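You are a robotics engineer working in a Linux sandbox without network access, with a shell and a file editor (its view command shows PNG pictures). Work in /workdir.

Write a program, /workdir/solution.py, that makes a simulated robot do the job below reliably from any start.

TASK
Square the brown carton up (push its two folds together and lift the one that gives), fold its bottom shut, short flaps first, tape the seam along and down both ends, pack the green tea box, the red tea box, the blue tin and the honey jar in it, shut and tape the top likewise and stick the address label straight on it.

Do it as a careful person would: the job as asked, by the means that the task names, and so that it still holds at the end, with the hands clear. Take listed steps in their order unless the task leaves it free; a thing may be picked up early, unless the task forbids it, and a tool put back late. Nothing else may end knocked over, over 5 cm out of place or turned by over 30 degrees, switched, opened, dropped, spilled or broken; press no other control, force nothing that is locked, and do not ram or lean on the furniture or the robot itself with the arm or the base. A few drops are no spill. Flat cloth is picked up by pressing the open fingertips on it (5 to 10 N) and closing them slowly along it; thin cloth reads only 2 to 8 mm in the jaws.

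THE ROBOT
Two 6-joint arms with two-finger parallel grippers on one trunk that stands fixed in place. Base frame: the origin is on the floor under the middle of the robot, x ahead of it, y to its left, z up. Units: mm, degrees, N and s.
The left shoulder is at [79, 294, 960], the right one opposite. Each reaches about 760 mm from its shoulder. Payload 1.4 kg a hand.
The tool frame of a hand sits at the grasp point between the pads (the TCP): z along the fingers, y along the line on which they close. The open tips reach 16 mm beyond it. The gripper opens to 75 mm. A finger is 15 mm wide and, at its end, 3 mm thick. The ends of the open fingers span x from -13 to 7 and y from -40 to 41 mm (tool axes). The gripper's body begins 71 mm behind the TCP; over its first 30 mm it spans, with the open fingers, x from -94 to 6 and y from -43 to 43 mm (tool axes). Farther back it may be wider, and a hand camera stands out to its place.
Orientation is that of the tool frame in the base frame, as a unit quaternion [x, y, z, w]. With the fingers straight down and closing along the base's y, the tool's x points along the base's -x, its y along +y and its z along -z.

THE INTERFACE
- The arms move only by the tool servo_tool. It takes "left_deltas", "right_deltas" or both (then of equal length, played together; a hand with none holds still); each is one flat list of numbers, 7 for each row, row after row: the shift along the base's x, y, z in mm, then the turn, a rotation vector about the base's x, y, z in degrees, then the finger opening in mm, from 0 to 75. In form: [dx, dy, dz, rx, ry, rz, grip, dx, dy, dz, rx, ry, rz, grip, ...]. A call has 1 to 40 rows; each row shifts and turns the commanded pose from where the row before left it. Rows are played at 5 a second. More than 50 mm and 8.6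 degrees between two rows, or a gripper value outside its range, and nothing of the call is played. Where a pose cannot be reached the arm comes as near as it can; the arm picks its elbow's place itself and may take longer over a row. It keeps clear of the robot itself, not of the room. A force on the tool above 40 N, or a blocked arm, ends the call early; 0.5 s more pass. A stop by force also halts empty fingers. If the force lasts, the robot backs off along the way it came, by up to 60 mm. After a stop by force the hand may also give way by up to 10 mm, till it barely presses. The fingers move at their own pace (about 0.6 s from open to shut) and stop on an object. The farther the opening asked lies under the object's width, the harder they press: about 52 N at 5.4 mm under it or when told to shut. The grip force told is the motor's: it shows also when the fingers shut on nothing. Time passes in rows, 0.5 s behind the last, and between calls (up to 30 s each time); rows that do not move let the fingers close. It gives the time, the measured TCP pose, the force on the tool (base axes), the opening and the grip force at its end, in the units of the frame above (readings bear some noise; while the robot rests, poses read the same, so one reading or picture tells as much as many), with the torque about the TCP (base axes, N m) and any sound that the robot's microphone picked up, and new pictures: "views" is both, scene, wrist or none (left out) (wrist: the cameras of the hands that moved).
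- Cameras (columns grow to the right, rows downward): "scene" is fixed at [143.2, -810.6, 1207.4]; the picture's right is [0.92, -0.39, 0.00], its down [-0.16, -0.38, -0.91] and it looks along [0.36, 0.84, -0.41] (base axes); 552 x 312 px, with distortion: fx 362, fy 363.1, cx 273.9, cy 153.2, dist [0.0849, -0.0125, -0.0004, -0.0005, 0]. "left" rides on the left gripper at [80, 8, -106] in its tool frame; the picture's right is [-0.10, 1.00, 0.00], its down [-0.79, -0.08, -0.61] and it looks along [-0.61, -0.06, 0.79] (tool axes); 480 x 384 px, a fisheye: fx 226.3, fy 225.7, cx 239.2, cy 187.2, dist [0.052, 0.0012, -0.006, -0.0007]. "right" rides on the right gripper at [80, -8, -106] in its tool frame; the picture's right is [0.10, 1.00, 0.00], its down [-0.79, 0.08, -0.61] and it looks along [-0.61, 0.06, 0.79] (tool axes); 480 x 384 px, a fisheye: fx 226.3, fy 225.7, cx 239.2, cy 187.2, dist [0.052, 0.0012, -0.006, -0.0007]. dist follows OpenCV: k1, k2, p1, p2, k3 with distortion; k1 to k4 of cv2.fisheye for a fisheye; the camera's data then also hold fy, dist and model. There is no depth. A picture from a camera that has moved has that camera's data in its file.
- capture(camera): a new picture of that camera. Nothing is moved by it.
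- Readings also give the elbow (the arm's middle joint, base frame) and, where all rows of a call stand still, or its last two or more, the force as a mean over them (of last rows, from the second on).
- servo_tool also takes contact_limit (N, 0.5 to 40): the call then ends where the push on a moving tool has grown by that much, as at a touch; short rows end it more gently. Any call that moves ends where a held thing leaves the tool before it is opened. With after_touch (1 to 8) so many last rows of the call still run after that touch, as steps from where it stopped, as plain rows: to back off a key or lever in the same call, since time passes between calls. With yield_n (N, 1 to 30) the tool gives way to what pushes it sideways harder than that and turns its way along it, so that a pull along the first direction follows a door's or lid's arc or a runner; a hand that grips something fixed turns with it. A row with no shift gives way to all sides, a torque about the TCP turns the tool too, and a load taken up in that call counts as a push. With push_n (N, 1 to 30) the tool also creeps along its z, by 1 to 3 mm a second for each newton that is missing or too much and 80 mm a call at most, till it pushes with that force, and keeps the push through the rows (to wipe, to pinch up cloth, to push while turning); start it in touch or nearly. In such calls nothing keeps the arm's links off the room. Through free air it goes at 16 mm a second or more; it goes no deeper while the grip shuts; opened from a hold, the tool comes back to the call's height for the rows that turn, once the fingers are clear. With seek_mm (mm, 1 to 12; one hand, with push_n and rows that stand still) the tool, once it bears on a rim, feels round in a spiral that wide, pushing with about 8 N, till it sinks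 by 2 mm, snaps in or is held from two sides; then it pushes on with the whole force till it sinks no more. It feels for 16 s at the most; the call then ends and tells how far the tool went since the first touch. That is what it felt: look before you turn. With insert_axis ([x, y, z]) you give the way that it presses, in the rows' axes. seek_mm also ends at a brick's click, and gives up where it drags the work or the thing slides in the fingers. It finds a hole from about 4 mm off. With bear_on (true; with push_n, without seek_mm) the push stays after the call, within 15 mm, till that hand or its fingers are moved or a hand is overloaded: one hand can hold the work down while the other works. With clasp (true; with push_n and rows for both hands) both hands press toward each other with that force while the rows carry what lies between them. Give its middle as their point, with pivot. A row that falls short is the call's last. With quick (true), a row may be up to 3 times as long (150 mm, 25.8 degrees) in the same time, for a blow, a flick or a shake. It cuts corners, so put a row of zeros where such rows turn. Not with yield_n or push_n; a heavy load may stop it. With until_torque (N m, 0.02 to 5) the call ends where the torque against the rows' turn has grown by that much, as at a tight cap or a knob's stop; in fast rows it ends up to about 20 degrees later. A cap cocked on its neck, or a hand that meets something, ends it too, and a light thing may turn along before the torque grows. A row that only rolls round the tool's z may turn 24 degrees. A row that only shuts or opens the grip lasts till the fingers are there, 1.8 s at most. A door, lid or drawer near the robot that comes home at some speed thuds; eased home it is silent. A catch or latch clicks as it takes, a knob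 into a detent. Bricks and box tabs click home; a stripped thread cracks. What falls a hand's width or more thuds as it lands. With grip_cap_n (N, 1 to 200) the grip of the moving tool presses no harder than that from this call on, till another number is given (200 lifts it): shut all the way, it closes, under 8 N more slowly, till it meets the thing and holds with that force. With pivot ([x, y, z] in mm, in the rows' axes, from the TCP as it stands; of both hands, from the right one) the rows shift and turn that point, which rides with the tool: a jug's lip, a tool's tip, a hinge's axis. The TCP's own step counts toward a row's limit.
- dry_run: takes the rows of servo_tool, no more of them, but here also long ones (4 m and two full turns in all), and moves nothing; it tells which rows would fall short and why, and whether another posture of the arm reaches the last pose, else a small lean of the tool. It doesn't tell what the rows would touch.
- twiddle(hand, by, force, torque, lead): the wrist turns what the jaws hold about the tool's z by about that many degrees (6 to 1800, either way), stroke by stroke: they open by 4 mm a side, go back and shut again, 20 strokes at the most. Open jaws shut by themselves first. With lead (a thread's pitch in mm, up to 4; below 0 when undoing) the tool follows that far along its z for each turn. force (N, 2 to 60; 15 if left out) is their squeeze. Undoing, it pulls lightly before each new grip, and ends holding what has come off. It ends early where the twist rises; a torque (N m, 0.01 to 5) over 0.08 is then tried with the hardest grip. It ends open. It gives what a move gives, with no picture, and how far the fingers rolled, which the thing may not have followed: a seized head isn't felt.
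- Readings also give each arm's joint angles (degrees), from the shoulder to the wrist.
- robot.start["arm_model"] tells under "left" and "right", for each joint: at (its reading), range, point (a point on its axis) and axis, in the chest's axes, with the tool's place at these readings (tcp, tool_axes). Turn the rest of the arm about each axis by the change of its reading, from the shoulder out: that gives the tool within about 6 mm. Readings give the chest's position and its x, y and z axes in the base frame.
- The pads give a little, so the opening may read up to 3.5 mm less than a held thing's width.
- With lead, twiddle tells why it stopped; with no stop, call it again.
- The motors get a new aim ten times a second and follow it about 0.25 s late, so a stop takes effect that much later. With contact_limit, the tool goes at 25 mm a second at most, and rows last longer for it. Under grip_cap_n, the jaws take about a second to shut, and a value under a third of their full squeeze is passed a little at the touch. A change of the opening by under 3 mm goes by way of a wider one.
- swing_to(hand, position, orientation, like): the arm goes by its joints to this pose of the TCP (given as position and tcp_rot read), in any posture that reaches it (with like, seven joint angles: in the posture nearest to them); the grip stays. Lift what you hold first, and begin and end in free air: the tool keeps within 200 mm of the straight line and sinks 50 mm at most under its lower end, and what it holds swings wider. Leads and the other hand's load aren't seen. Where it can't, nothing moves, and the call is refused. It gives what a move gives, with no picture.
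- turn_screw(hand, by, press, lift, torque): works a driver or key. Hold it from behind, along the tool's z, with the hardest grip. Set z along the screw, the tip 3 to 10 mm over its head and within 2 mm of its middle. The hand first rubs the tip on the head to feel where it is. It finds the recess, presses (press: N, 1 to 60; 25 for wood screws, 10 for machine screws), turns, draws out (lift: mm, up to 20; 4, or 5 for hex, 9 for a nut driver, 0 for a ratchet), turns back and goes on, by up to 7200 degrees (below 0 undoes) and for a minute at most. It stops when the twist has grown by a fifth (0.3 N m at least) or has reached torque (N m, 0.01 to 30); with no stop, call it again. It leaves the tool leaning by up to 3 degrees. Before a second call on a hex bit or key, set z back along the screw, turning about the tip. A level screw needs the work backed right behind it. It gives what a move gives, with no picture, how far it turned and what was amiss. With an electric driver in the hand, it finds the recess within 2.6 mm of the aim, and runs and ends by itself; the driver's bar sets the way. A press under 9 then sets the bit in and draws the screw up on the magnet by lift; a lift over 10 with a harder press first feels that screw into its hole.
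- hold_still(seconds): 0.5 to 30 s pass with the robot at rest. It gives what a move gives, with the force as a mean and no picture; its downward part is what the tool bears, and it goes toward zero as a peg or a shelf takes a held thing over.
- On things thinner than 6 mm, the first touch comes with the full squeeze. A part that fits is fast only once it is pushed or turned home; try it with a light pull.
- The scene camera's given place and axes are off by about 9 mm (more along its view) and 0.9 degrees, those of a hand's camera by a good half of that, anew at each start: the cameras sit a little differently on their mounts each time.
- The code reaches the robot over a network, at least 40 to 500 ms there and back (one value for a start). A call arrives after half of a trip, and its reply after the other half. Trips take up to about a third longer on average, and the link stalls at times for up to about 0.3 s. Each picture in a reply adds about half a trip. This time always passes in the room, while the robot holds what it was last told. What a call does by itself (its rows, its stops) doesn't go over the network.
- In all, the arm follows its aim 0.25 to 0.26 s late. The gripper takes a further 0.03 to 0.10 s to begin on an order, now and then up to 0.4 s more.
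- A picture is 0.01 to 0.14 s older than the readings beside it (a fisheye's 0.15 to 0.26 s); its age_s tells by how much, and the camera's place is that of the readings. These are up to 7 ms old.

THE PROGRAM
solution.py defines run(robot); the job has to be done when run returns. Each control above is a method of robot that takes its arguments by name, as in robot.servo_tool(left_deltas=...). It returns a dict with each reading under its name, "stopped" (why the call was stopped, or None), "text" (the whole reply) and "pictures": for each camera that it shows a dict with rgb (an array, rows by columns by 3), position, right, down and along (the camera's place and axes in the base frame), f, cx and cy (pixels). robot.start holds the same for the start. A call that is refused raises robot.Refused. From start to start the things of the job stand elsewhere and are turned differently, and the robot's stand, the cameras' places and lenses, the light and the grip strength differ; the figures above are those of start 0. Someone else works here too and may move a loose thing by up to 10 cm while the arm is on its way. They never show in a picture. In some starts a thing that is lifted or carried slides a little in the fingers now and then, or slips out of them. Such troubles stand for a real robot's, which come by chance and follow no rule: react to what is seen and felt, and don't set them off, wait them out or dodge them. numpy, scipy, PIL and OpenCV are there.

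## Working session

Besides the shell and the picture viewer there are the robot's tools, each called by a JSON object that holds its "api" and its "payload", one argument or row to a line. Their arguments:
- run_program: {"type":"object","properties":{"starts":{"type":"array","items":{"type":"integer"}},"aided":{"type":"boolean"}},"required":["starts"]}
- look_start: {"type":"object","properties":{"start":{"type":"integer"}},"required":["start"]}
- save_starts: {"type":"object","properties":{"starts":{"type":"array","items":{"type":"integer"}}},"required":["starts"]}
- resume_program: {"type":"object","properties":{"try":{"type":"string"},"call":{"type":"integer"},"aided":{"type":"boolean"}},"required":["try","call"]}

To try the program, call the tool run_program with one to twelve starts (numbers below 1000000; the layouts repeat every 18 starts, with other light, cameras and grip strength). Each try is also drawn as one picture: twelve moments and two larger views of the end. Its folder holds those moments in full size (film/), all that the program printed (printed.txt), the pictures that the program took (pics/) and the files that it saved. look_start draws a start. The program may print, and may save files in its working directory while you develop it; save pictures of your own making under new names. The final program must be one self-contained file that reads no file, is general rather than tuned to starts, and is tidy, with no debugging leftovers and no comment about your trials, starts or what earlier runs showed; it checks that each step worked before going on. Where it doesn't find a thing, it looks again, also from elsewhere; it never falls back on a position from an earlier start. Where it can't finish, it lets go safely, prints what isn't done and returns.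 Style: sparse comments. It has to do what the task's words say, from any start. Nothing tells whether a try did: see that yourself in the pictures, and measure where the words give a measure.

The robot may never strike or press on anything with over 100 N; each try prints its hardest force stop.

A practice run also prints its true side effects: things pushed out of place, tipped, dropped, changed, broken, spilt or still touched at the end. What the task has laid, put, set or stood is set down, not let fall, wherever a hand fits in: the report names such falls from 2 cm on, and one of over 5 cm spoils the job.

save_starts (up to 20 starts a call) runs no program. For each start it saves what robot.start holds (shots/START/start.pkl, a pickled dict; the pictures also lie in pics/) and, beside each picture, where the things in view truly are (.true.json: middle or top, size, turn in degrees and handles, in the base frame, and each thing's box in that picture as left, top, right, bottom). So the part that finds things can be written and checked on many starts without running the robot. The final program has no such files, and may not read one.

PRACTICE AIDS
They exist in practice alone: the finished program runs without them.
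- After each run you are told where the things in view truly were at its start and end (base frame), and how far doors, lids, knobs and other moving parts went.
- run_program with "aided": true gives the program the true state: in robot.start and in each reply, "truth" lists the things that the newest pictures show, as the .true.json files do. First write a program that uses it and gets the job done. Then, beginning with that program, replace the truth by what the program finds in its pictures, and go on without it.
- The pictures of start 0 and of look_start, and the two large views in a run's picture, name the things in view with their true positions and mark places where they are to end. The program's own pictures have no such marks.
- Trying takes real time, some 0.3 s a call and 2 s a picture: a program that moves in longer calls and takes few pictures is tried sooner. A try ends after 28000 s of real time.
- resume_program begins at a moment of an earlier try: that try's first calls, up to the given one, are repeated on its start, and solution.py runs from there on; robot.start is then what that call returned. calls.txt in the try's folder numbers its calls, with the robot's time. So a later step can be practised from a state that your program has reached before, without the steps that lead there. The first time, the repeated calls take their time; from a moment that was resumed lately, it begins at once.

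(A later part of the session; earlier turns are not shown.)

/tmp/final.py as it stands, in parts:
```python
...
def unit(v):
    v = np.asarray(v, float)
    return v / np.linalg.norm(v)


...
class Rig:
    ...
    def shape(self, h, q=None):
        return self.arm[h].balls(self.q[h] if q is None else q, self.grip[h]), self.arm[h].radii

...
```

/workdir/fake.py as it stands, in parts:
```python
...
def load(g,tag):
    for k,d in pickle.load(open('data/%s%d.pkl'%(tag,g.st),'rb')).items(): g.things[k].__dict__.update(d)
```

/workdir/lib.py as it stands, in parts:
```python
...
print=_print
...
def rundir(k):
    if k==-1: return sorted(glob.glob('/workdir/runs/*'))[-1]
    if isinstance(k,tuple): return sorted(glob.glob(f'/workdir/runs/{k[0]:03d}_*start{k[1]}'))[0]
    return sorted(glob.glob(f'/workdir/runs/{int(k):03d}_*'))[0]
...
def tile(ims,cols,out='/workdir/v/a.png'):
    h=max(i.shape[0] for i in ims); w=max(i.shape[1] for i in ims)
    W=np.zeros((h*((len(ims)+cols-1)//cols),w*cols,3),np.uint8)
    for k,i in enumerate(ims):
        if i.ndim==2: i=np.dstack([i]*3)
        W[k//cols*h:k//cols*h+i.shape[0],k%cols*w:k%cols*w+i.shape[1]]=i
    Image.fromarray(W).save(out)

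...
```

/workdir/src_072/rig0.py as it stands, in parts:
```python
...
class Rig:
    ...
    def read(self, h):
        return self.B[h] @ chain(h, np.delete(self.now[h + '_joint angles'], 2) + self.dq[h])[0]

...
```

View /workdir/runs/074_start200/film.png

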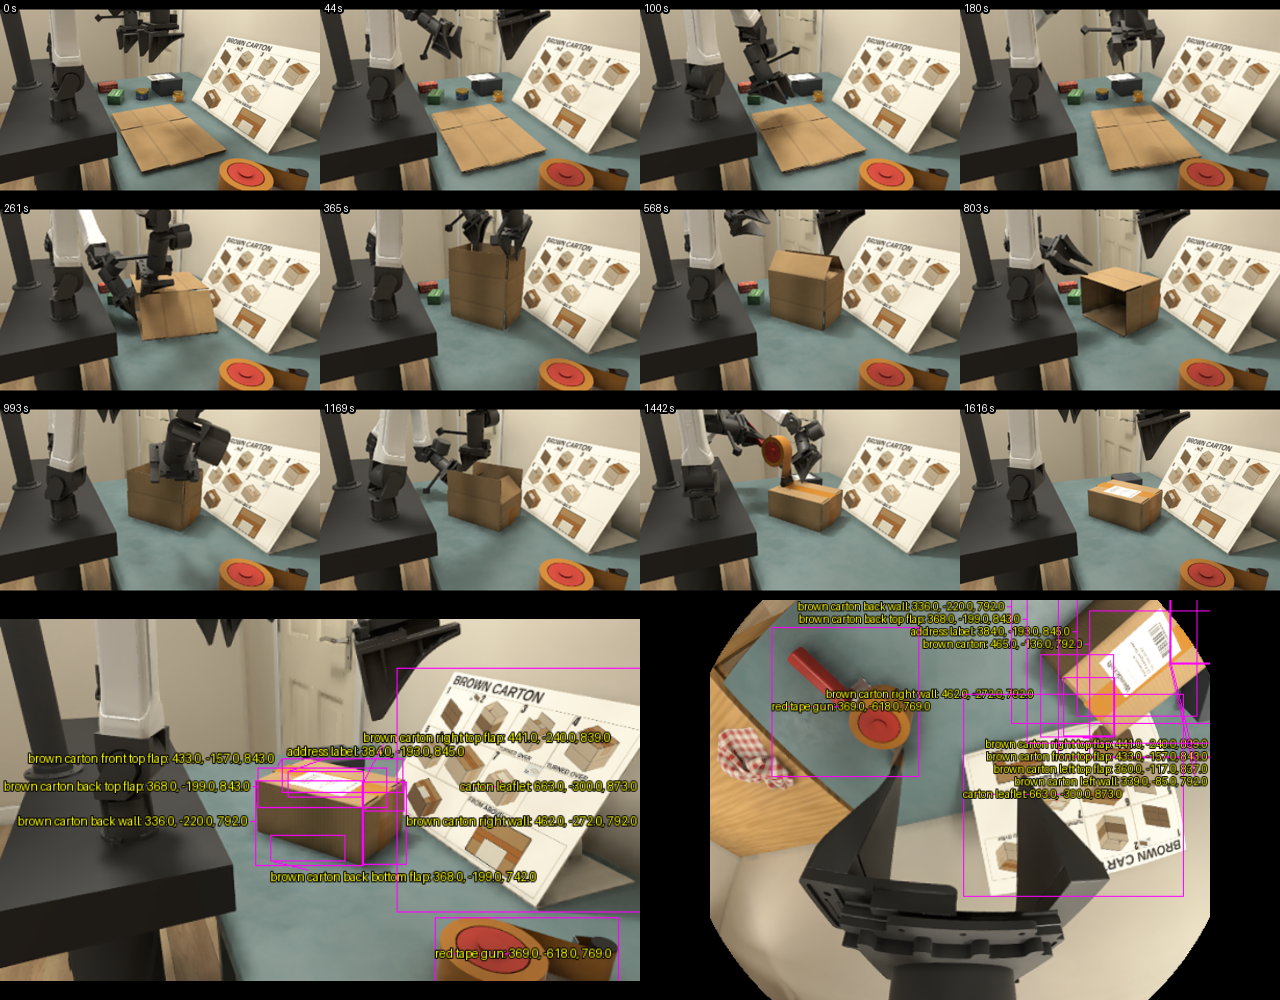

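```bash
cd /workdir; cp solution.py final_074.py; cp -r src src_074; ls runs/074_start200 runs/074_start200/film runs/074_start200/pics | tr '\n' ' ' | sed 's/[0-9]*_[a-z]*.json//g'; cat src/tape.py
```

```text
runs/074_start200: calls.txt film film.png pics printed.txt solution.py  runs/074_start200/film: 00_0s.png 01_44s.png 02_100s.png 03_180s.png 04_261s.png 05_365s.png 06_568s.png 07_803s.png 08_993s.png 09_1169s.png 10_1442s.png 11_1616s.png  runs/074_start200/pics:  000_left.png  000_right.png  000_scene.png  004_left.png  006_left.png  009_left.png  011_left.png  014_left.png  015_left.png  017_left.png  018_left.png  020_left.png  021_left.png  022_left.png  024_left.png  025_left.png  027_left.png  028_left.png  033_right.png  035_right.png  038_right.png  039_right.png  041_right.png  042_right.png  044_right.png  046_right.png  048_right.png  049_right.png  051_right.png  053_right.png  054_right.png  071_right.png  074_left.png  120_left.png  124_right.png  142_left.png  145_right.png  163_left.png  166_right.png  211_right.png  213_left.png  252_left.png  255_right.png  257_right.png  259_right.png  272_right.png  283_right.png  337_left.png  339_right.png  341_right.png  343_left.png  357_right.png  359_left.png  375_left.png  377_right.png  382_right.png  400_right.png  402_left.png  408_right.png  427_right.png  430_left.png  435_right.png  454_right.png  456_left.png  461_left.png  484_right.png  501_right.png  503_left.png  518_left.png  520_right.png  561_right.png  563_left.png  598_left.png  600_right.png  623_left.png  625_right.png  627_right.png  629_right.png  644_right.png  653_right.png  705_left.png  707_right.png  709_right.png  711_left.png  714_left.png  717_left.png  725_left.png  743_right.png  745_right.png  747_right.png  749_left.png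  752_right.png  754_right.png 

ROLLER = np.array([141.5, -50.5, AXIS])
HANDLE = pose([-48, -17.5, AXIS], axes([sd(20), 0, -cd(20)], X))
GUN = np.array([(x, -17.5, AXIS, 20) for x in (-135, -100, -65)] + [(110, -25, AXIS, 26)]
               + [(36 + 30 * cd(a), 8 + 30 * sd(a), AXIS, 30) for a in range(0, 360, 60)]
               + [(*ROLLER[:2], z, 12) for z in (12, 44)])
CORES = {RED: grid(range(-145, -34, 22), [-17.5], [0]),
         TAPE: np.array([(36 + 46 * cd(a), 8 + 46 * sd(a), z) for a in range(0, 360, 40) for z in (-14, 14)])}
GLANCES = [(290.0, (-0.2, 0.4), (-0.2, -0.2)), (340.0, (-0.8, -0.3), (-0.3, 0.5)), (340.0, (-0.9, 0.4), (-0.1, -0.1)),
           (400.0, (-0.6, -0.7), (0.2, 0.3))]
DRAGS = np.array([pose([x, -17.5, AXIS + abs(tilt) / 4], turn(X, tilt) @ turn(Y, lean) @ axes(-Z, c * X))
                  for x in (-135, -110, -85, -50) for tilt in (-36, -24, -12, 0, 12, 24, 36) for lean in range(-60, 61, 5) for c in (1, -1)])
HINGES = [pose(R=np.array([turn(X, tilt) @ turn(Y, lean) @ axes(-Z, c * X) for tilt in (-12, -6, 0, 6, 12) for lean in range(-70, 71, 5)]))
          for c in (1, -1)]
SHOULDER = np.array([80.0, -300.0])
BUTT = np.array([-104.0, -17.5, AXIS])
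RISING = [(0, 0, 0), (0, 0, 110), (10, 0, 205), (45, 0, 264)]
SINKING = [(-180, 0, 264), (-180, 0, 264), (-140, 0, 224), (-90, 0, 192), (-42, 0, 140), (0, 0, 75), (0, 0, 0)]
RAKES = tips([turn(X, tilt) @ turn(Y, lean) @ axes(-Z, c * X) for tilt in range(-36, 37, 12) for lean in range(-48, 49, 6) for c in (1, -1)])
FLATS = tips([turn(Y, lean) @ axes(-Z, c * X) for lean in range(-60, 61, 5) for c in (1, -1)])
SEAM = np.array([  # the roller's way round the carton: x, z, its course, the gun's lean and the force on the card
    (122.5, 7, 90, 0, 4), (122.5, 22, 90, 0, 4), (122.5, 36, 90, 0, 3.5), (123, 48, 90, 0, 0.5), (124, 62, 90, 0, 0),
    (119, 70, 180, 0, 0), (104, 70, 180, 0, 0), (100, 63, 180, 0, 3), (88, 63, 180, 0, 8), (66, 63, 180, 0, 8),
    (44, 63, 180, 0, 8), (20, 63, 180, -8, 7), (-10, 63, 180, -20, 7), (-40, 63, 180, -33, 7), (-65, 63, 180, -44, 7),
    (-85, 63, 180, -52, 6), (-98, 63, 180, -57, 3), (-108, 64, 180, -57, 0.5), (-122, 64, 180, -57, 0),
    (-128, 54, 270, -57, 0), (-127, 42, 270, -57, 0), (-122.5, 38, 270, -57, 3), (-122.5, 22, 270, -57, 4),
    (-122.5, 4, 270, -57, 4)])
HANDOVER = 11


def on_seam(carton, x, z, course, lean, force):
    """The roller's frame, the way it goes and its force on the card."""
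    R = carton.T[:3, :3] @ turn(Y, -course)
    return carton.T @ pose([x, 0, z], axes(-Y, -Z) @ turn(Z, -lean)), R[:, 0], force * R[:, 2]


def above(T, height):
    """Higher than the pose, but no farther from the right shoulder."""
    return pose([*height / 6.0 * unit(SHOULDER - T[:2, 3]), height]) @ T


def find_gun(views, guess, others):
    """How well the gun is seen, and how it lies; it is tried flat at the guess first, then anywhere and at any attitude."""
    def fitted(gun, loose):
        share = fit(views, [gun], [[15.0, 15.0, 8.0 * loose, 6.0, 12.0 * loose, 8.0 * loose]], others)[0][0]
        return np.sqrt(share * cover(gun)), gun

    cover = coverage(views, guess.state[:3], CORES)
    score, gun = fitted(Gun(*guess.place), False)
    if score < 0.7:
        angles = grid(range(-180, 180, 10), range(-160, 181, 20), range(-24, 25, 12))
        attitudes = Rot.from_euler('ZYX', angles[:, [0, 2, 1]], degrees=True).as_matrix()
        scores, spots = map(np.array, zip(*carve(views, guess.state, CORES, attitudes)))
        cover = coverage(views, spots[scores.argmax()], CORES)
        picks = [np.argmax(scores * (angles[:, 1] == roll)) for roll in np.unique(angles[:, 1])]
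        guns = [guess.changed(guess.state)] + [fitted(Gun(*spots[k, :2], *angles[k]), False)[1] for k in picks]
        score, gun = max((fitted(gun, True) for gun in guns), key=lambda f: f[0])
        score, gun = fitted(gun, True) if gun.tilt > 8.0 else fitted(Gun(*gun.place), False)
    return score, gun


class Gripped(Thing):
    """The gun in a hand with the given pose; its state is how far it has slid and drooped in the fingers."""

    def __init__(self, tool):
        super().__init__('tape gun', np.zeros(4))
        self.tool = tool

    @property
    def grasp(self):
        return HANDLE @ pose(self.state[:3], turn(Y, self.state[3]))

    @property
    def T(self):
        return self.tool @ inv(self.grasp)


class Taper(Folder):
    """Tapes the carton's seam."""

    home, rest, cut = None, None, False

    def heard(self, sound):
        return any(line.startswith('heard') and sound in line for line in self.now['text'].split('\n'))

    def on_gun(self, gun):
        """The hand's pose on the handle, turned as far as the wrist needs; the gun follows as the jaws shut."""
        poses = pose(at(gun.T, HANDLE[:3, 3]), turn(Z, np.arange(16.0)) @ gun.T[:3, :3] @ HANDLE[:3, :3])
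        return poses[np.argmin(np.abs(np.maximum(self.arm['right'].solve(poses)[0][:, 5], 113.0) - 113.0))]

    def see_gun(self):
        """Looks for the gun, which may have come to lie in any way."""
        gun, views = self.things['tape gun'], []
        for distance, *sides in GLANCES:
            before = gun.state[:3]
            views += [self.look('right', before, distance, [*side, 1.0]) for side in sides]
            score, gun = find_gun(views, gun, self.others('tape gun'))
            self.show('gun %.2f %s' % (score, gun.state.round()), [])
            if score > 0.45 and np.linalg.norm(gun.state[:2] - before[:2]) < 60.0:
                self.things['tape gun'] = gun
                return gun
        raise Failed('the tape gun is not to be seen')

    def drags(self, gun, place, roll):
        """Ways of dragging the gun by its handle and laying it flat: the cost, and the goal, grip force and steps of each."""
        about, first = pose(BUTT, turn(X, roll)) @ pose(-BUTT), np.delete(gun.state, 2)
        for shift, spin in ((1.0, 1.0), (0.6, 0.6), (0.3, 0.3), (1.0, 0.4), (0.6, 0.0), (0.3, -0.2)):
            way = np.r_[gun.way(place) * [shift, shift, spin], wrap([roll, 0.0] - first[3:])]
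            stages = [gun] + [Gun(*first + t * way) for t in np.linspace(0.2, 1, 5)]
            marks = [(stages[k].T @ about @ pose(up * Z), 0 * Z, stages[k].boxes()) for k, up in ((0, 45), (0, 0), (3, 0), (5, 0), (5, 45))]
            stance = self.stance('right', marks, 62, DRAGS, lambda R: 2 * np.abs(R[:, 2, 1]), without=('tape gun',))
            steps = [(stance, stage.T @ about, 1.2 * unit([*way[:2], 1.0])) for stage in stages]
            gain = (gun.distance(place) - stages[-1].distance(place)) / (gun.distance(place) + 20.0 - 3.3 * roll * (gun.tilt > 165.0))
            yield (stance.cost + self.brushing(stages[3:]) - 3.0 * gain + 8.0 * (abs(gain) < 0.1),
                   (stages[-1], 14.0 if abs(stance.G[2, 1]) > 0.3 else 45.0, steps))

    def rakes(self, gun):
        """Ways of drawing the gun nearer with the open fingers behind its roll."""
        for R in turn(Z, np.arange(90.0, 241.0, 15.0)):
            frames = pose([*at(gun.T, [36, 8, AXIS])[:2], TABLE + 34.0], R) @ pose(grid((-72, -50, 0, 50), [0], [0]))
            goal = gun.changed(gun.state + np.pad(95.0 * R[:, 0], (0, 3)))
            marks = [(lifted(frames[0], 45.0), 0 * Z, []), (frames[0], 0 * Z, gun.boxes()), (frames[-1], 0 * Z, [])]
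            stance = self.stance('right', marks, 50, RAKES, lambda R: 2 * (1 + R[:, 2, 2]), without=('tape gun',))
            steps = [(stance, T, (k > 0) * (1.5 * R[:, 0] - Z)) for k, T in enumerate(frames)]
            gain = np.diff([np.linalg.norm(g.state[:2] - SHOULDER) for g in (goal, gun)])[0]
            if gain > 20.0 and goal.state[0] > self.edge + 110.0:
                yield stance.cost + self.brushing([goal]) + 3.0 - gain / 60.0, (goal, 0.0, steps)

    def flips(self, gun, place):
        """Ways of hanging the gun from its handle's end, loosely held, swinging it past plumb and laying it on its other side."""
        start = pose(at(gun.T, BUTT), turn(Z, gun.state[3])) @ pose(RISING)
        swings, bearing = [0] * 3 + [-1] * 5 + [1] * 2 + [0] * 4, [0, 2, 3] + [4] * 6 + [2] * 4 + [1]
        for back, _, spin in grid((0, 80, 160), [0], range(-160, 180, 40)):
            goal = Gun(*place[:2] - back * turn(Z, place[2] + spin)[:2, 0], place[2] + spin)
            end = pose(at(goal.T, BUTT), turn(Z, goal.state[3] + 180.0)) @ pose(SINKING)
            frames = [*start, *[blend(start[-1], end[0], t) for t in (0.25, 0.5, 0.75)], *end]
            for T in frames[4:7]:
                T[:2, 3] -= max(0.0, np.linalg.norm(T[:2, 3] - SHOULDER) - 360.0) * unit(T[:2, 3] - SHOULDER)
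            hanging = np.array([T[:3, 3] - 160 * Z for T in frames[3:-3]])
            cost = (goal.distance(place) / 120.0 + self.brushing([goal]) + squeeze(gaps(hanging, self.boxes('tape gun', 'table')).min() / 70.0)
                    + squeeze((at(goal.T, GUN[3:, :3])[:, 0].min() - self.edge) / 20.0) + (at(end[-1], 170 * X)[0] < self.edge) - 8.0)
            for hinges in HINGES:
                stances = [self.stance('right', [(T, 0 * Z, boxes)], 62, hinges, without=('tape gun',),
                                       liking=lambda R: 0.7 * (R[:, 0, 2] + 0.7 * swing) ** 2 + 3 * np.abs(R[:, 2, 1]))
                           for T, swing, boxes in zip(frames, swings, [gun.boxes()] + [[]] * 12 + [goal.boxes()])]
                rolls = [self.arm['right'].solve(T @ stance.G)[0][5] for stance, T in zip(stances, frames)]
                leans = np.degrees(np.arcsin([stance.G[0, 2] for stance in stances[3:10]]))
                yield (cost + max(stance.cost for stance in stances) + 20.0 * (np.abs(np.diff(rolls)).max() > 130)
                       + 14.0 * short(leans.max() - leans[-1], 70.0),
                       (goal, 11.0, list(zip(stances, frames, np.outer(bearing, Z)))))

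    def shift_gun(self, place):
        """Brings the gun nearer to lying face up at the place."""
        gun = self.things['tape gun']
        plans = [plan for roll in (0.0, 180.0) if abs(gun.tilt - roll) < 125.0 for plan in self.drags(gun, place, roll)]
        goal, force, steps = best([*plans, *self.rakes(gun), *(self.flips(gun, place) if gun.tilt > 165.0 else ())])
        self.show('shift %s to %s at %d' % (gun.state.round(), goal.state.round(), force), [])
        (first, A, _), (last, B, _) = steps[0], steps[-1]
        path = [stance(T, pull) for stance, T, pull in steps] + [last(B)]
        first.approach(first(A @ pose(45.0 * Z)), first(A @ pose(36.0 * Z)))
        self.move(10.0, right=first(A))
        if not force or self.jaws('right', 0.0, grip_cap_n=force) > 12.0:
            self.move(8.0, right=path)
            self.things['tape gun'] = goal
        self.jaws('right', first.grip, grip_cap_n=200.0)
        self.withdraw('right', back=50.0)
        return self.see_gun()

    def handy(self, gun):
        return not gun.tilt and self.arm['right'].solve(pose([0 * Z, 65 * Z]) @ self.on_gun(gun))[1].min() > 2.0

    def ready_gun(self):
        """Sees to it that the gun lies face up and within reach, near its place."""
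        gun, plain = self.see_gun(), Gun(0, 0, 0)
        self.home = gun.place if self.home is None else self.home
        probes = [('right', lifted(plain.T @ HANDLE, up)[None], 60, 0 * Z) for up in (0, 95)]
        place = self.home if self.handy(Gun(*self.home)) else self.spot(self.home, [plain], GUN[2:, :3], probes, (130.0, 130.0, 60.0))
        for _ in range(12):
            if self.handy(gun) and gun.distance(place) < 130.0:
                return
            place = self.spot(self.home, [plain], GUN[2:, :3], probes, (130.0, 130.0, 60.0))
            gun = self.shift_gun(place)
        raise Failed('the tape gun is out of reach')

    def take_gun(self):
        for _ in range(3):
            self.travel('right', above(self.on_gun(self.things['tape gun']), 60.0), 65.0)
            if self.unmoved('right', 'tape gun'):
                break
            self.show('GUNMOVED', [])
            self.ready_gun()
        T = self.on_gun(self.things['tape gun'])
        self.travel('right', above(T, 60.0), 65.0)
        self.settle(right=lifted(T, 36.0))
        self.settle(right=T)
        if abs(self.jaws('right', 0.0, grip_cap_n=200.0) - 22.0) > 5.0:
            raise Failed('the tape gun is not in the hand')
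        self.wield(HANDLE)
        self.rest = T
        del self.things['tape gun']
        self.move(10.0, right=above(T, 80.0))

    def wield(self, grasp):
        self.arm['right'].hold(np.column_stack([at(inv(grasp), GUN[:, :3]), GUN[:, 3]]), 4.0, at(inv(grasp), [15, -5, AXIS]))
        return Stance(self, 'right', 0.0, 0.0, pose(-ROLLER) @ grasp)

    def gauge_gun(self):
        """Sees how the gun sits in the hand; tape sticks only if the roller lies flat."""
        self.jaws('right', 0.0, views='wrist')
        arm, q, gun = self.arm['right'], self.q['right'], Gripped(self.tool('right'))
        view = View(self.now['pictures']['right'], arm, q, arm.balls(q, 22.0)[:len(RADII)], RADII)
        fits = [(fit([view], [g], [[5.0, 4.0, 5.0, 6.0]], (), (25, 18, 12, 8, 5, 3))[0][0], g)
                for g in map(gun.changed, grid([0], [0], [0], (0, 6, 12)))]
        share, gun = max(fits, key=lambda f: f[0])
        self.show('grasp %.2f %s' % (share, gun.state), [])
        if not self.holds('right') or share < 0.4 or np.abs(gun.state).max() > 14.0:
            raise Failed('the tape gun has slipped')
        return self.wield(gun.grasp)

    def leave_gun(self):
        """Lays the gun back; if it has slipped, it lies somewhere on the way."""
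        T, gun = self.rest, self.rest @ inv(HANDLE)
        gun = Gun(*gun[:2, 3], heading(gun[:, 0]))
        if self.holds('right'):
            self.travel('right', above(T, 60.0), step=25.0)
            self.settle(right=lifted(T, 25.0))
            self.move(6.0, right=lifted(T, -2.0))
        slipped = not self.holds('right')
        self.arm['right'].hold()
        self.move(right=self.aim['right'])
        self.jaws('right', 60.0)
        if slipped:
            gun.state[:2] += 0.4 * (self.tool('right')[:2, 3] - gun.state[:2])
        else:
            self.move(right=above(T, 60.0))
        self.things['tape gun'] = gun

    def clamp(self, rivals):
        """Presses both long flaps shut with the left hand's spread fingers."""
        carton = self.carton
        back, front = carton.state[[5 + BACK, 5 + FRONT]]
        angles, middles = np.linspace(min(back, front), 90.0, 5), np.linspace(FLAP / 2 * (sd(front) - sd(back)), 0.0, 5)
        spans, plans = np.minimum(75.0, 2 * (76.75 - 60 * sd(angles))), []
        for x in (-15, -40, -65):
            frames = carton.T @ pose(np.column_stack([np.full(5, x), middles, LID + 60 * cd(angles)]))
            marks = [(lifted(T, 3.0), -force * Z, carton.folded({BACK: a, FRONT: a}).boxes())
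                     for T, a, force in zip(frames, angles, np.linspace(2, 10, 5))]
            marks[0] = lifted(frames[0], 25.0), *marks[0][1:]
            stance = self.stance('left', marks, spans[0], FLATS, lambda R: 1 + R[:, 2, 2] - x / 100, rivals=[None] * 4 + rivals)
            plans.append((stance.cost, (stance, frames)))
        stance, frames = best(plans)
        stance.approach(stance(lifted(frames[0], 25.0)), stance(lifted(frames[0], 16.0)))
        for T, span, (_, force, _) in zip(frames, spans, marks):
            self.move(10.0, span, left=stance(T, force))
        if self.jaws('left', 20.0) > 22.5:
            raise Failed('the long flaps are not held shut')
        self.things['carton'] = carton.folded(dict.fromkeys(range(4), 90.0))
        return stance, frames[-1]

    def steady(self, rivals):
        """Moves the left hand from the seam to beside the tape."""
        carton = self.carton
        plans = [(self.stance('left', [(T, -10 * Z, carton.boxes())] * len(rivals), 0, liking=lambda R: 1 + R[:, 2, 2], rivals=rivals), T)
                 for T in carton.T @ pose(grid((-50, -15), [52], [LID + 1]))]
        stance, T = min(plans, key=lambda plan: plan[0].cost)
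        self.withdraw('left')
        stance.approach(stance(lifted(T, 20.0)), stance(lifted(T, 8.0)))
        self.move(10.0, left=[stance(T), stance(T, -10 * Z)])
        return stance, T

    def tape(self):
        carton, trim, rips = self.carton, np.zeros(3), []
        along = carton.T[:3, 0]
        gun = self.wield(HANDLE)
        rivals = gun.shapes([on_seam(carton, *row) for row in SEAM])
        self.arm['right'].hold()
        stay, spot = self.clamp([rivals[HANDOVER - 1]])
        self.take_gun()

        def run(row, gain=0.8):
            T, way, push = on_seam(carton, *row)
            free = np.array([way, carton.T[:3, 1], np.cross(way, carton.T[:3, 1])])[:3 - push.any()]
            for _ in range(1 if push.any() else 4):
                force = push + 0.6 * way + trim
                self.move(6.0, right=gun(T, force), left=stay(spot, -10 * Z - 0.6 * (force @ along) * along))
                rips.append(self.heard('rip'))
                if np.linalg.norm(gun.lag(T)) > 35.0:
                    raise Failed('the tape gun is stuck')
                self.show('%d %d %s %s %s' % (row[0], row[1], trim @ carton.T[:3, :3], (gun.lag(T) @ carton.T[:3, :3]).round(), 'r' * self.heard('rip')), [])
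                trim[:] = np.clip(trim + gain * gun.lack(T, *free) @ free, -3.0, 3.0)
                if np.abs(free @ gun.lag(T)).max() < 3.5:
                    break

        start = lambda off: gun(on_seam(carton, SEAM[0, 0] + off, *SEAM[0, 1:])[0])
        self.travel('right', start(35.0))
        for harder in (0.0, 0.7, 1.4):
            gun = self.gauge_gun()
            self.settle(right=start(15.0))
            for row in SEAM[:3]:
                run(row + [0, 0, 0, 0, harder])
            if any(rips):
                break
            self.move(8.0, right=[gun(on_seam(carton, 140, *SEAM[2, 1:])[0]), start(35.0)], left=stay(spot, -10 * Z))
        else:
            raise Failed('the tape does not stick')
        for k, row in enumerate(SEAM[3:], 3):
            if k == HANDOVER:
                stay, spot = self.steady(rivals[HANDOVER - 1::2])
            run(row)
        for lean, force in ((-42, 3.5), (-30, 3.5), (-24, 4.5), (-18, 5.5)):
            run([-128, *SEAM[-1, 1:3], lean, force], 0.0)
            if self.heard('snap'):
                break
        else:
            raise Failed('the tape is not cut')
        self.cut = True
        self.move(8.0, right=[gun(on_seam(carton, x, *SEAM[-1, 1:3], lean, 0)[0]) for x in (-136, -165)], left=stay(spot, -10 * Z))
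        self.withdraw('left')
        self.park('left')
        self.leave_gun()

    def taped(self, steep):
        """Whether the seam and the left wall, where the tape ends, are more deeply coloured than the card beside."""
        views = [self.look(h, at(self.carton.T, [-70 * s, 0, 30]), 260.0, steep * Z - s * self.carton.T[:3, 0]) for h, s in SIDE.items()]
        carton = self.inspect()
        spots = np.vstack([grid([-113.5], [0], (26, 38)), grid(range(-90, 91, 30), [0], [LID])])
        facing = np.array([-X, -X] + [Z] * 7) @ carton.T[:3, :3].T
        P = at(carton.T, spots[:, None] + grid([0], (-9, -3, 3, 9, -55, -45, 45, 55), [0]))
        deeper = []
        for view in views:
            rgb = sample(view.rgb, view.project(P)) + 5.0
            depth = np.log(rgb[..., 0] / rgb[..., 2])
            deeper.append((depth[:, :4].min(1) - depth[:, 4:].mean(1)) * (((view.T[:3, 3] - P[:, 0]) * facing).sum(1) > 0))
        self.show('taped %s' % (100 * np.max(deeper, 0)).round(), [])
        return np.max(deeper, 0).min() > 0.05

    def seal(self):
        self.ready_gun()
        if not self.cut:
            self.align(False)
            self.tape()
        self.cut = False
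        if not any(map(self.taped, (0.7, 0.3))):
            raise Failed('the tape does not run along the seam and down both ends')

    def tidy(self):
        if self.home is not None:
            gun = self.see_gun()
            for _ in range(5):
                if gun.distance(self.home) > 34.0:
                    gun = self.shift_gun(self.home)
        self.park(*HANDS)
```

```bash
cd /workdir && cat runs/074_start200/pics/705_left.json | tr -d ' \n' | cut -c1-500; echo; for s in 200 201 202 203 204 205 206 207 208 209 210 211; do echo $s $(ls runs/074_start$s/pics/*.png | sed 's/.*_\(.\)[a-z]*.png/\1/' | tr -d '\n' | cut -c32-); done
```

```text
{"position":[252.6,47.7,985.7],"right":[0.2615,0.759,-0.5963],"down":[0.6783,0.295,0.673],"along":[0.6868,-0.5804,-0.4376],"f":226.3,"cx":239.2,"cy":187.2,"fy":225.7,"dist":[0.052,0.0012,-0.006,-0.0007],"model":"fisheye","age_s":0.188}

200 rllrlrlrrllrrrrrlrrlrllrrrlrrlrrllrrllrrllrlrrrrrlrrllllrrrlrr
201 rllrlrlrrllrrrrrlrrlrllrrrlllllrrlrrllrrlrllrrrrrlrrllllrrrlrr
202 rllrlrrlrllrlrrrrrlrrlrllrrrrrrrrrrrrllrrlrrllrrllrrllrlrrrrlrrlrrllllrrrlrr
203 lrlrlrrlrlrllrlrrrrrlrrlrllrrrrrrllrrllrrlrrllrrllrlrrrrrlrrllllrrrlrr
204 rllrlrrlrllrrrrrlrrlrllrrrlrrlrrlrrlrllrlrrrrlrrlrrllllrrrlrr
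205 rllrlrrlrllrrrrrlrrlrllrrrllrrlrrlrrrrrllrrllrlrrrrrlrlrlllrrrlrr
206 rllrlrlrrllrrrrrlrrlrllrlrlrrllrrlrrlrrlrllrrrrrrlrrrlrrlrrllllrrrlrr
207 rllrlrlrrllrrrrrlrrlrllrlrlrrlrrlrrlrrllrrllrrrlrrrlrrllllrrrlrr
208 rllrlrlrrllrrrrrlrrlrllrlrrlrrlrrrrrllrrllrrllrlrrrrrlrrllllrrrlrr
209 lrrllrlrlrrllrrrrrrrlrrlrllrlrlrrllrrlrrlrrllrrllrrrrrlrrllllrrrlrrrr
210 rllrlrrlrllrrrrrlrrlrllrrrlrrlrrlrrllrrllrlrrrrrlrrllllrrrlrr
211 rllrlrrlrllrrrrrlrrlrllrlrrllrrlrrllrrllrrllrlrrrrrlrrllllrrrlrr
```

```bash
cd /workdir && cat > chk.py <<'E'
import sys,glob,json,re
from lib import *
def crop(p,target,half=170,size=250):
    c=json.load(open(p[:-3]+'json')); im=np.array(Image.open(p).convert('RGB'))
    R=np.column_stack([c['right'],c['down'],c['along']]); e=np.array(c['position'])
    z=unit(target-e); x=unit(np.cross(z,Z)); y=np.cross(z,x); d=np.linalg.norm(target-e)
    u=np.linspace(-half,half,size); D=(z*d+u[None,:,None]*x+u[:,None,None]*y)@R
    th=np.arctan2(np.hypot(D[...,0],D[...,1]),D[...,2]); k=c['dist']; r=th*(1+k[0]*th**2+k[1]*th**4+k[2]*th**6+k[3]*th**8)/np.hypot(D[...,0],D[...,1])
    o=cv2.remap(im,np.float32(c['cx']+c['f']*r*D[...,0]),np.float32(c['cy']+c['fy']*r*D[...,1]),cv2.INTER_CUBIC)
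    return (255*(o/255.)**.7).astype(np.uint8)
def aim(p,z=800):
    c=json.load(open(p[:-3]+'json')); R=np.column_stack([c['right'],c['down'],c['along']]); d=R@np.array([0,-.36,1]); e=np.array(c['position']); return e+d*(z-e[2])/d[2]
run=int(sys.argv[1]); ims=[]
for s in sys.argv[2:]:
    P=sorted(glob.glob(rundir((run,int(s)))+'/pics/*.png'),key=lambda p:int(p.split('/')[-1].split('_')[0]))[31:]
    C=[json.load(open(p[:-3]+'json')) for p in P]
    I=[i for i in range(2,len(P)-2) if 'left' in P[i] and 'right' in P[i+1] and 'right' in P[i-1] and 'right' in P[i-2] and int(P[i].split('/')[-1].split('_')[0])-int(P[i-1].split('/')[-1].split('_')[0])>40]
    b,t=I[0],I[-1]
    def goods(p):
        a=crop(p,aim(p),110).astype(float); g=((a[...,1]>1.2*a[...,0])&(a[...,1]>1.15*a[...,2])).sum(); r=((a[...,0]>1.7*a[...,1])&(a[...,2]>.8*a[...,1])).sum(); return min(g,r)
    num=lambda i:int(P[i].split('/')[-1].split('_')[0])
    J=[i for i in range(b+4,t-1) if num(i+1)-num(i)>30]
    g=J[-2] if len(J)>1 else J[-1]
    g=max((g,g-1),key=lambda i:goods(P[i]))
    l=max(i for i in range(len(P)-2) if 'left' in P[i] and 'left' in P[i-1] and i>t+3 and i<t+8)+2
    print(s,[num(i) for i in (b,g,t,l)])
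    ims+=[crop(P[i],aim(P[i],z),h,230) for i,z,h in ((b,830,130),(b+1,830,130),(g,800,130),(t,800,130),(t+1,800,130),(l,845,140))]
tile(ims,6)
E
python3 chk.py 74 200 201 202 203 204 205; cp v/a.png v/b.png; python3 chk.py 74 206 207 208 209 210 211
```

```text
200 [337, 518, 705, 745]
201 [330, 532, 694, 736]
202 [352, 583, 777, 819]
203 [367, 573, 758, 799]
204 [323, 471, 667, 706]
205 [324, 512, 697, 738]
206 [332, 581, 808, 848]
207 [330, 534, 717, 757]
208 [334, 545, 732, 773]
209 [367, 586, 750, 792]
210 [329, 488, 673, 714]
211 [327, 551, 737, 778]
```

View /workdir/v/b.png

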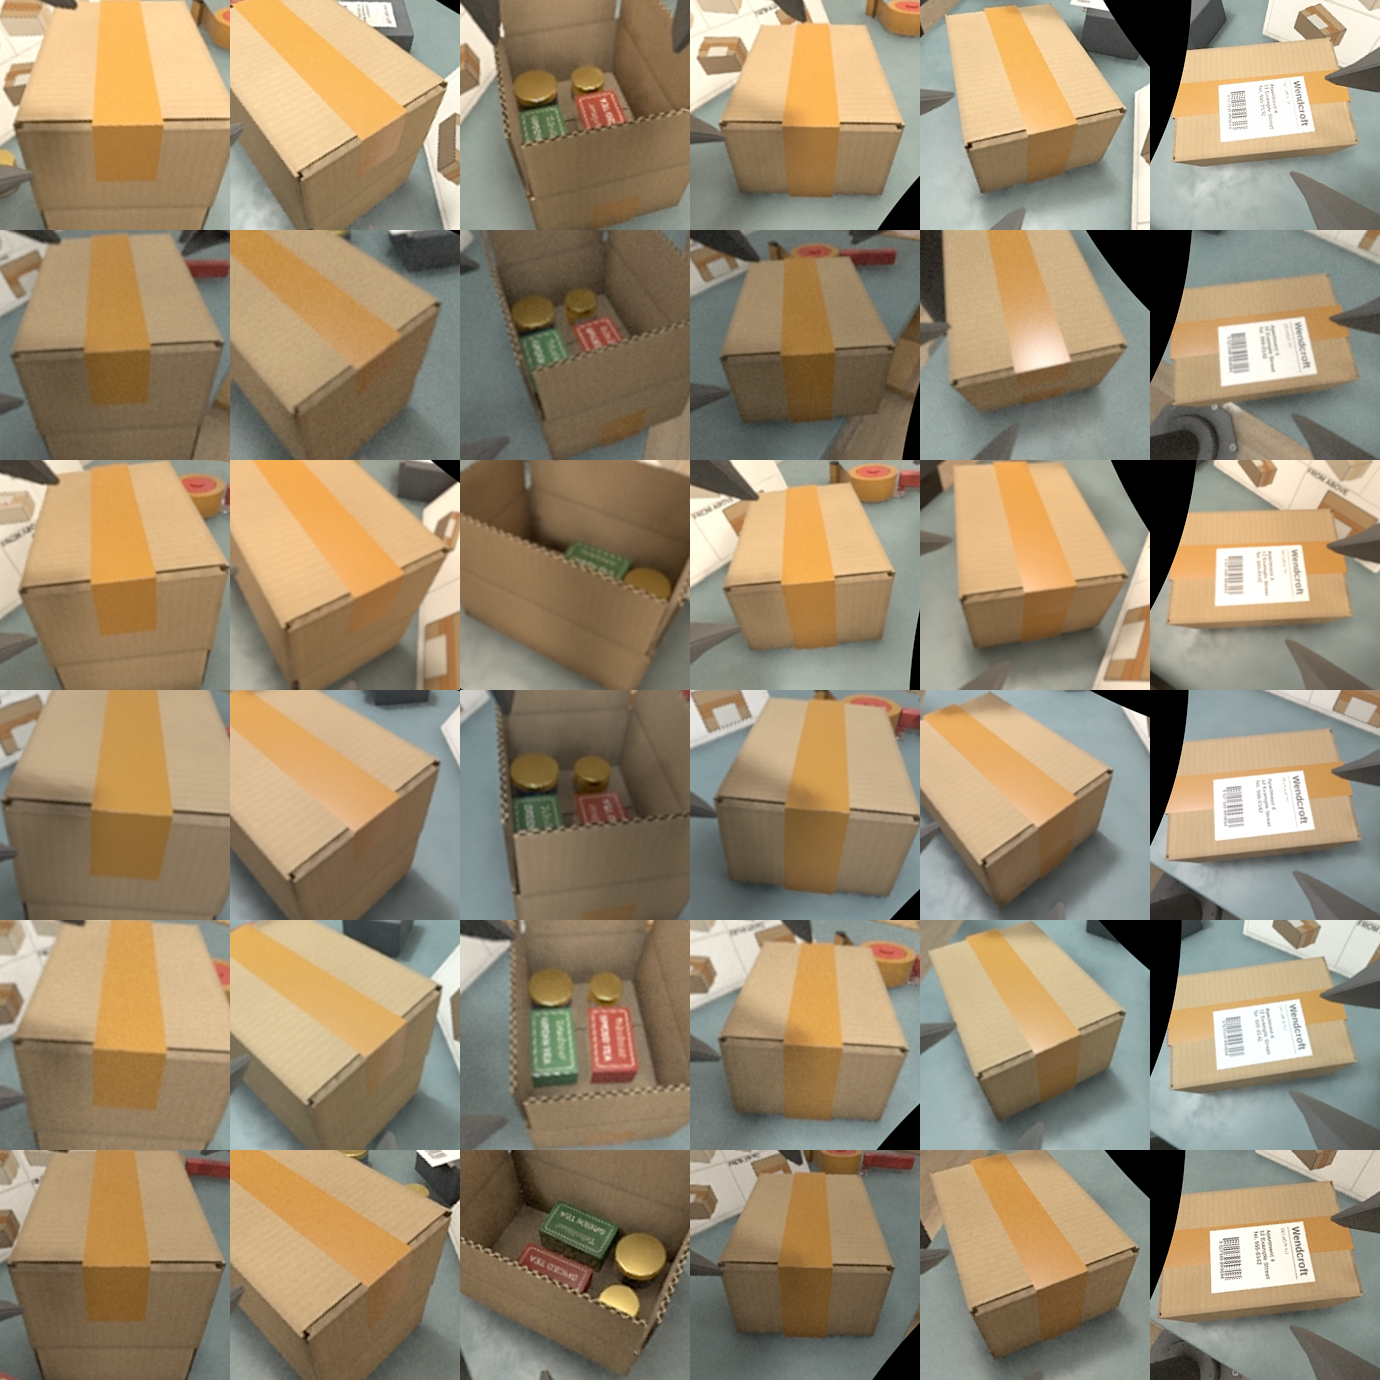

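View /workdir/v/a.png

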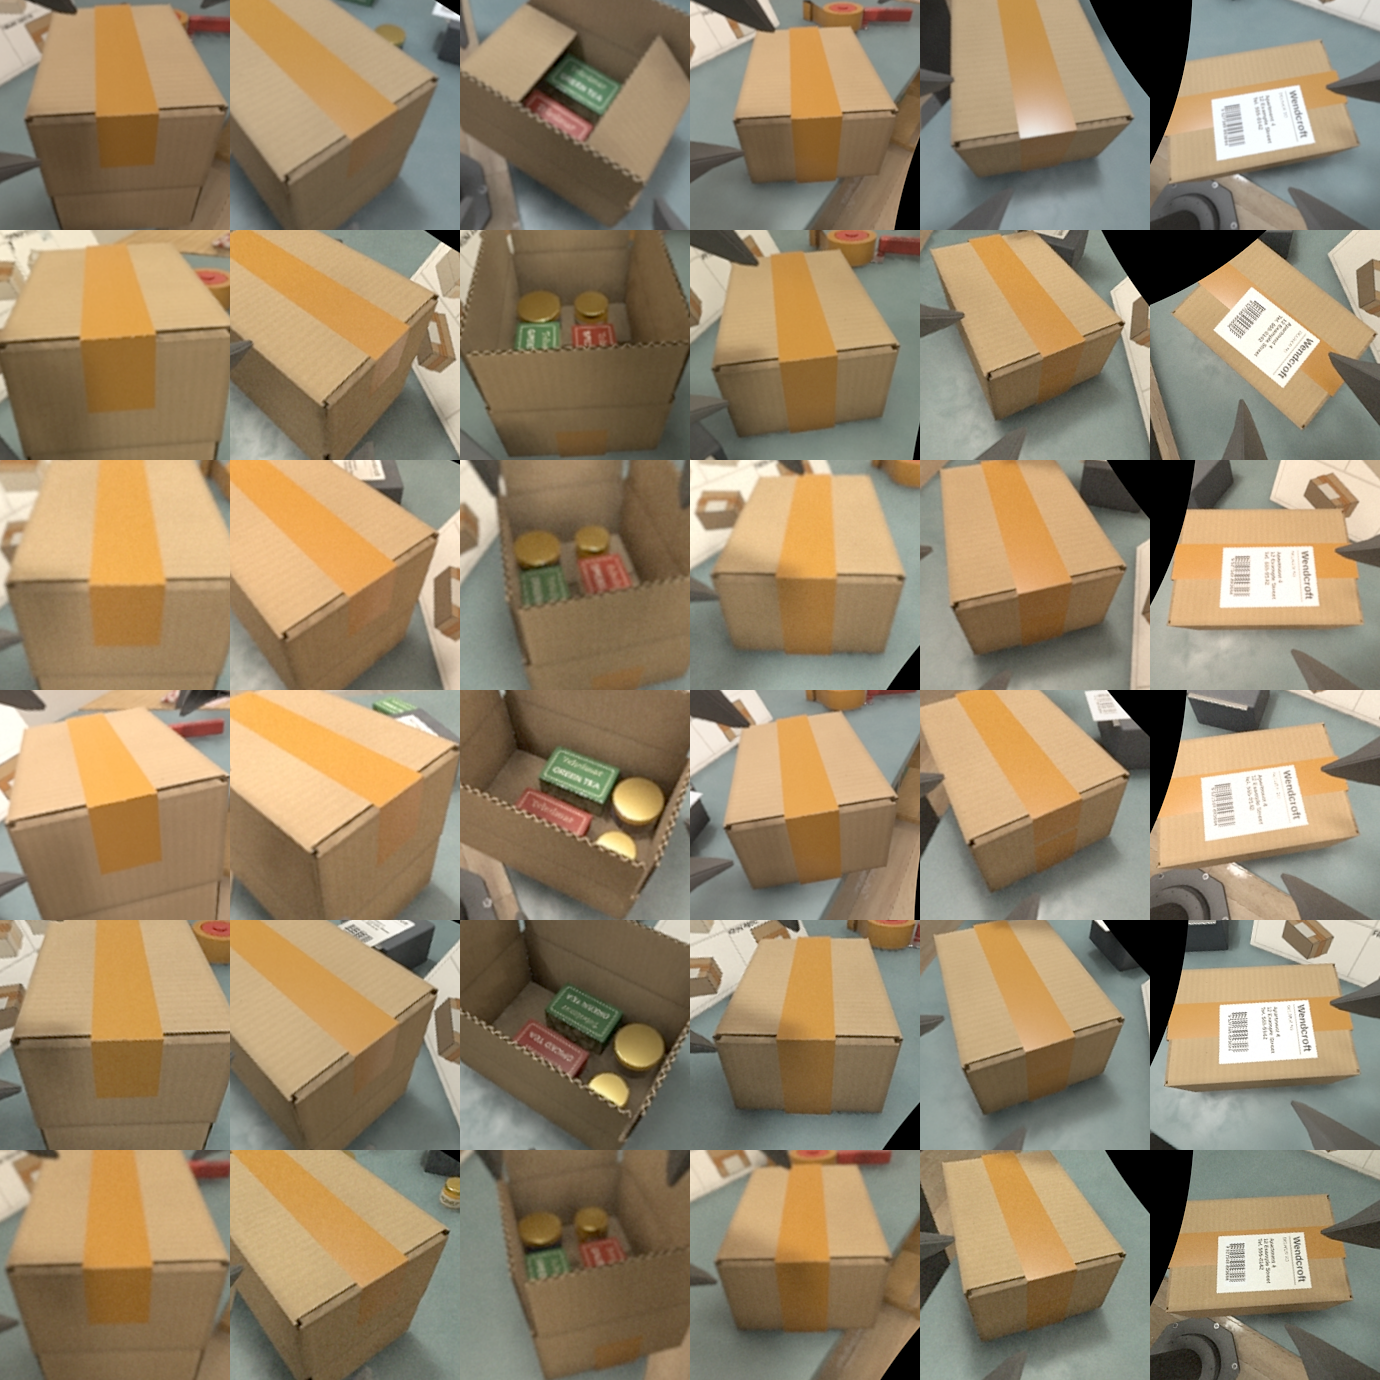

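```bash
cd /workdir && cat > t.py <<'E'
import sys; sys.argv=['',74]
exec(open('chk.py').read().split('run=int')[0])
ims=[]
for s,a,b in ((202,560,584),(206,515,545)):
    P=[p for p in sorted(glob.glob(rundir((74,s))+'/pics/*.png')) if a<=int(p.split('/')[-1][:3])<=b]
    print([p[-13:] for p in P]); ims+=[crop(p,aim(p),130,260) for p in P[:4] if 'right' in p]
best=[]
for p in sorted(glob.glob(rundir((74,200))+'/pics/*.png'))[3:]:
    c=json.load(open(p[:-3]+'json')); R=np.column_stack([c['right'],c['down'],c['along']]); d=np.array([620,-300,810])-c['position']; v=unit(d)@R
    if v[2]>.75 and v[1]<0: best.append((np.linalg.norm(d),p))
best.sort(); print(best[:3])
ims+=[crop(p,np.array([620,-300,810.]),130,420) for _,p in best[:2]]
tile(ims[:4],4,'v/b.png'); tile(ims[-2:],2)
a=np.array(Image.open('v/a.png')); b=np.array(Image.open('v/b.png')); W=np.zeros((680,1040,3),np.uint8); W[:260,:b.shape[1]]=b[:260,:1040]; W[260:,:840]=a; Image.fromarray(W).save('v/a.png')
E
python3 t.py
```

```text
['564_right.png', '/566_left.png', '/581_left.png', '583_right.png']
['518_right.png', '537_right.png', '/539_left.png']
[(254.88717111694743, '/workdir/runs/074_start200/pics/035_right.png'), (295.84303270484503, '/workdir/runs/074_start200/pics/048_right.png'), (347.9049295425404, '/workdir/runs/074_start200/pics/049_right.png')]
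```

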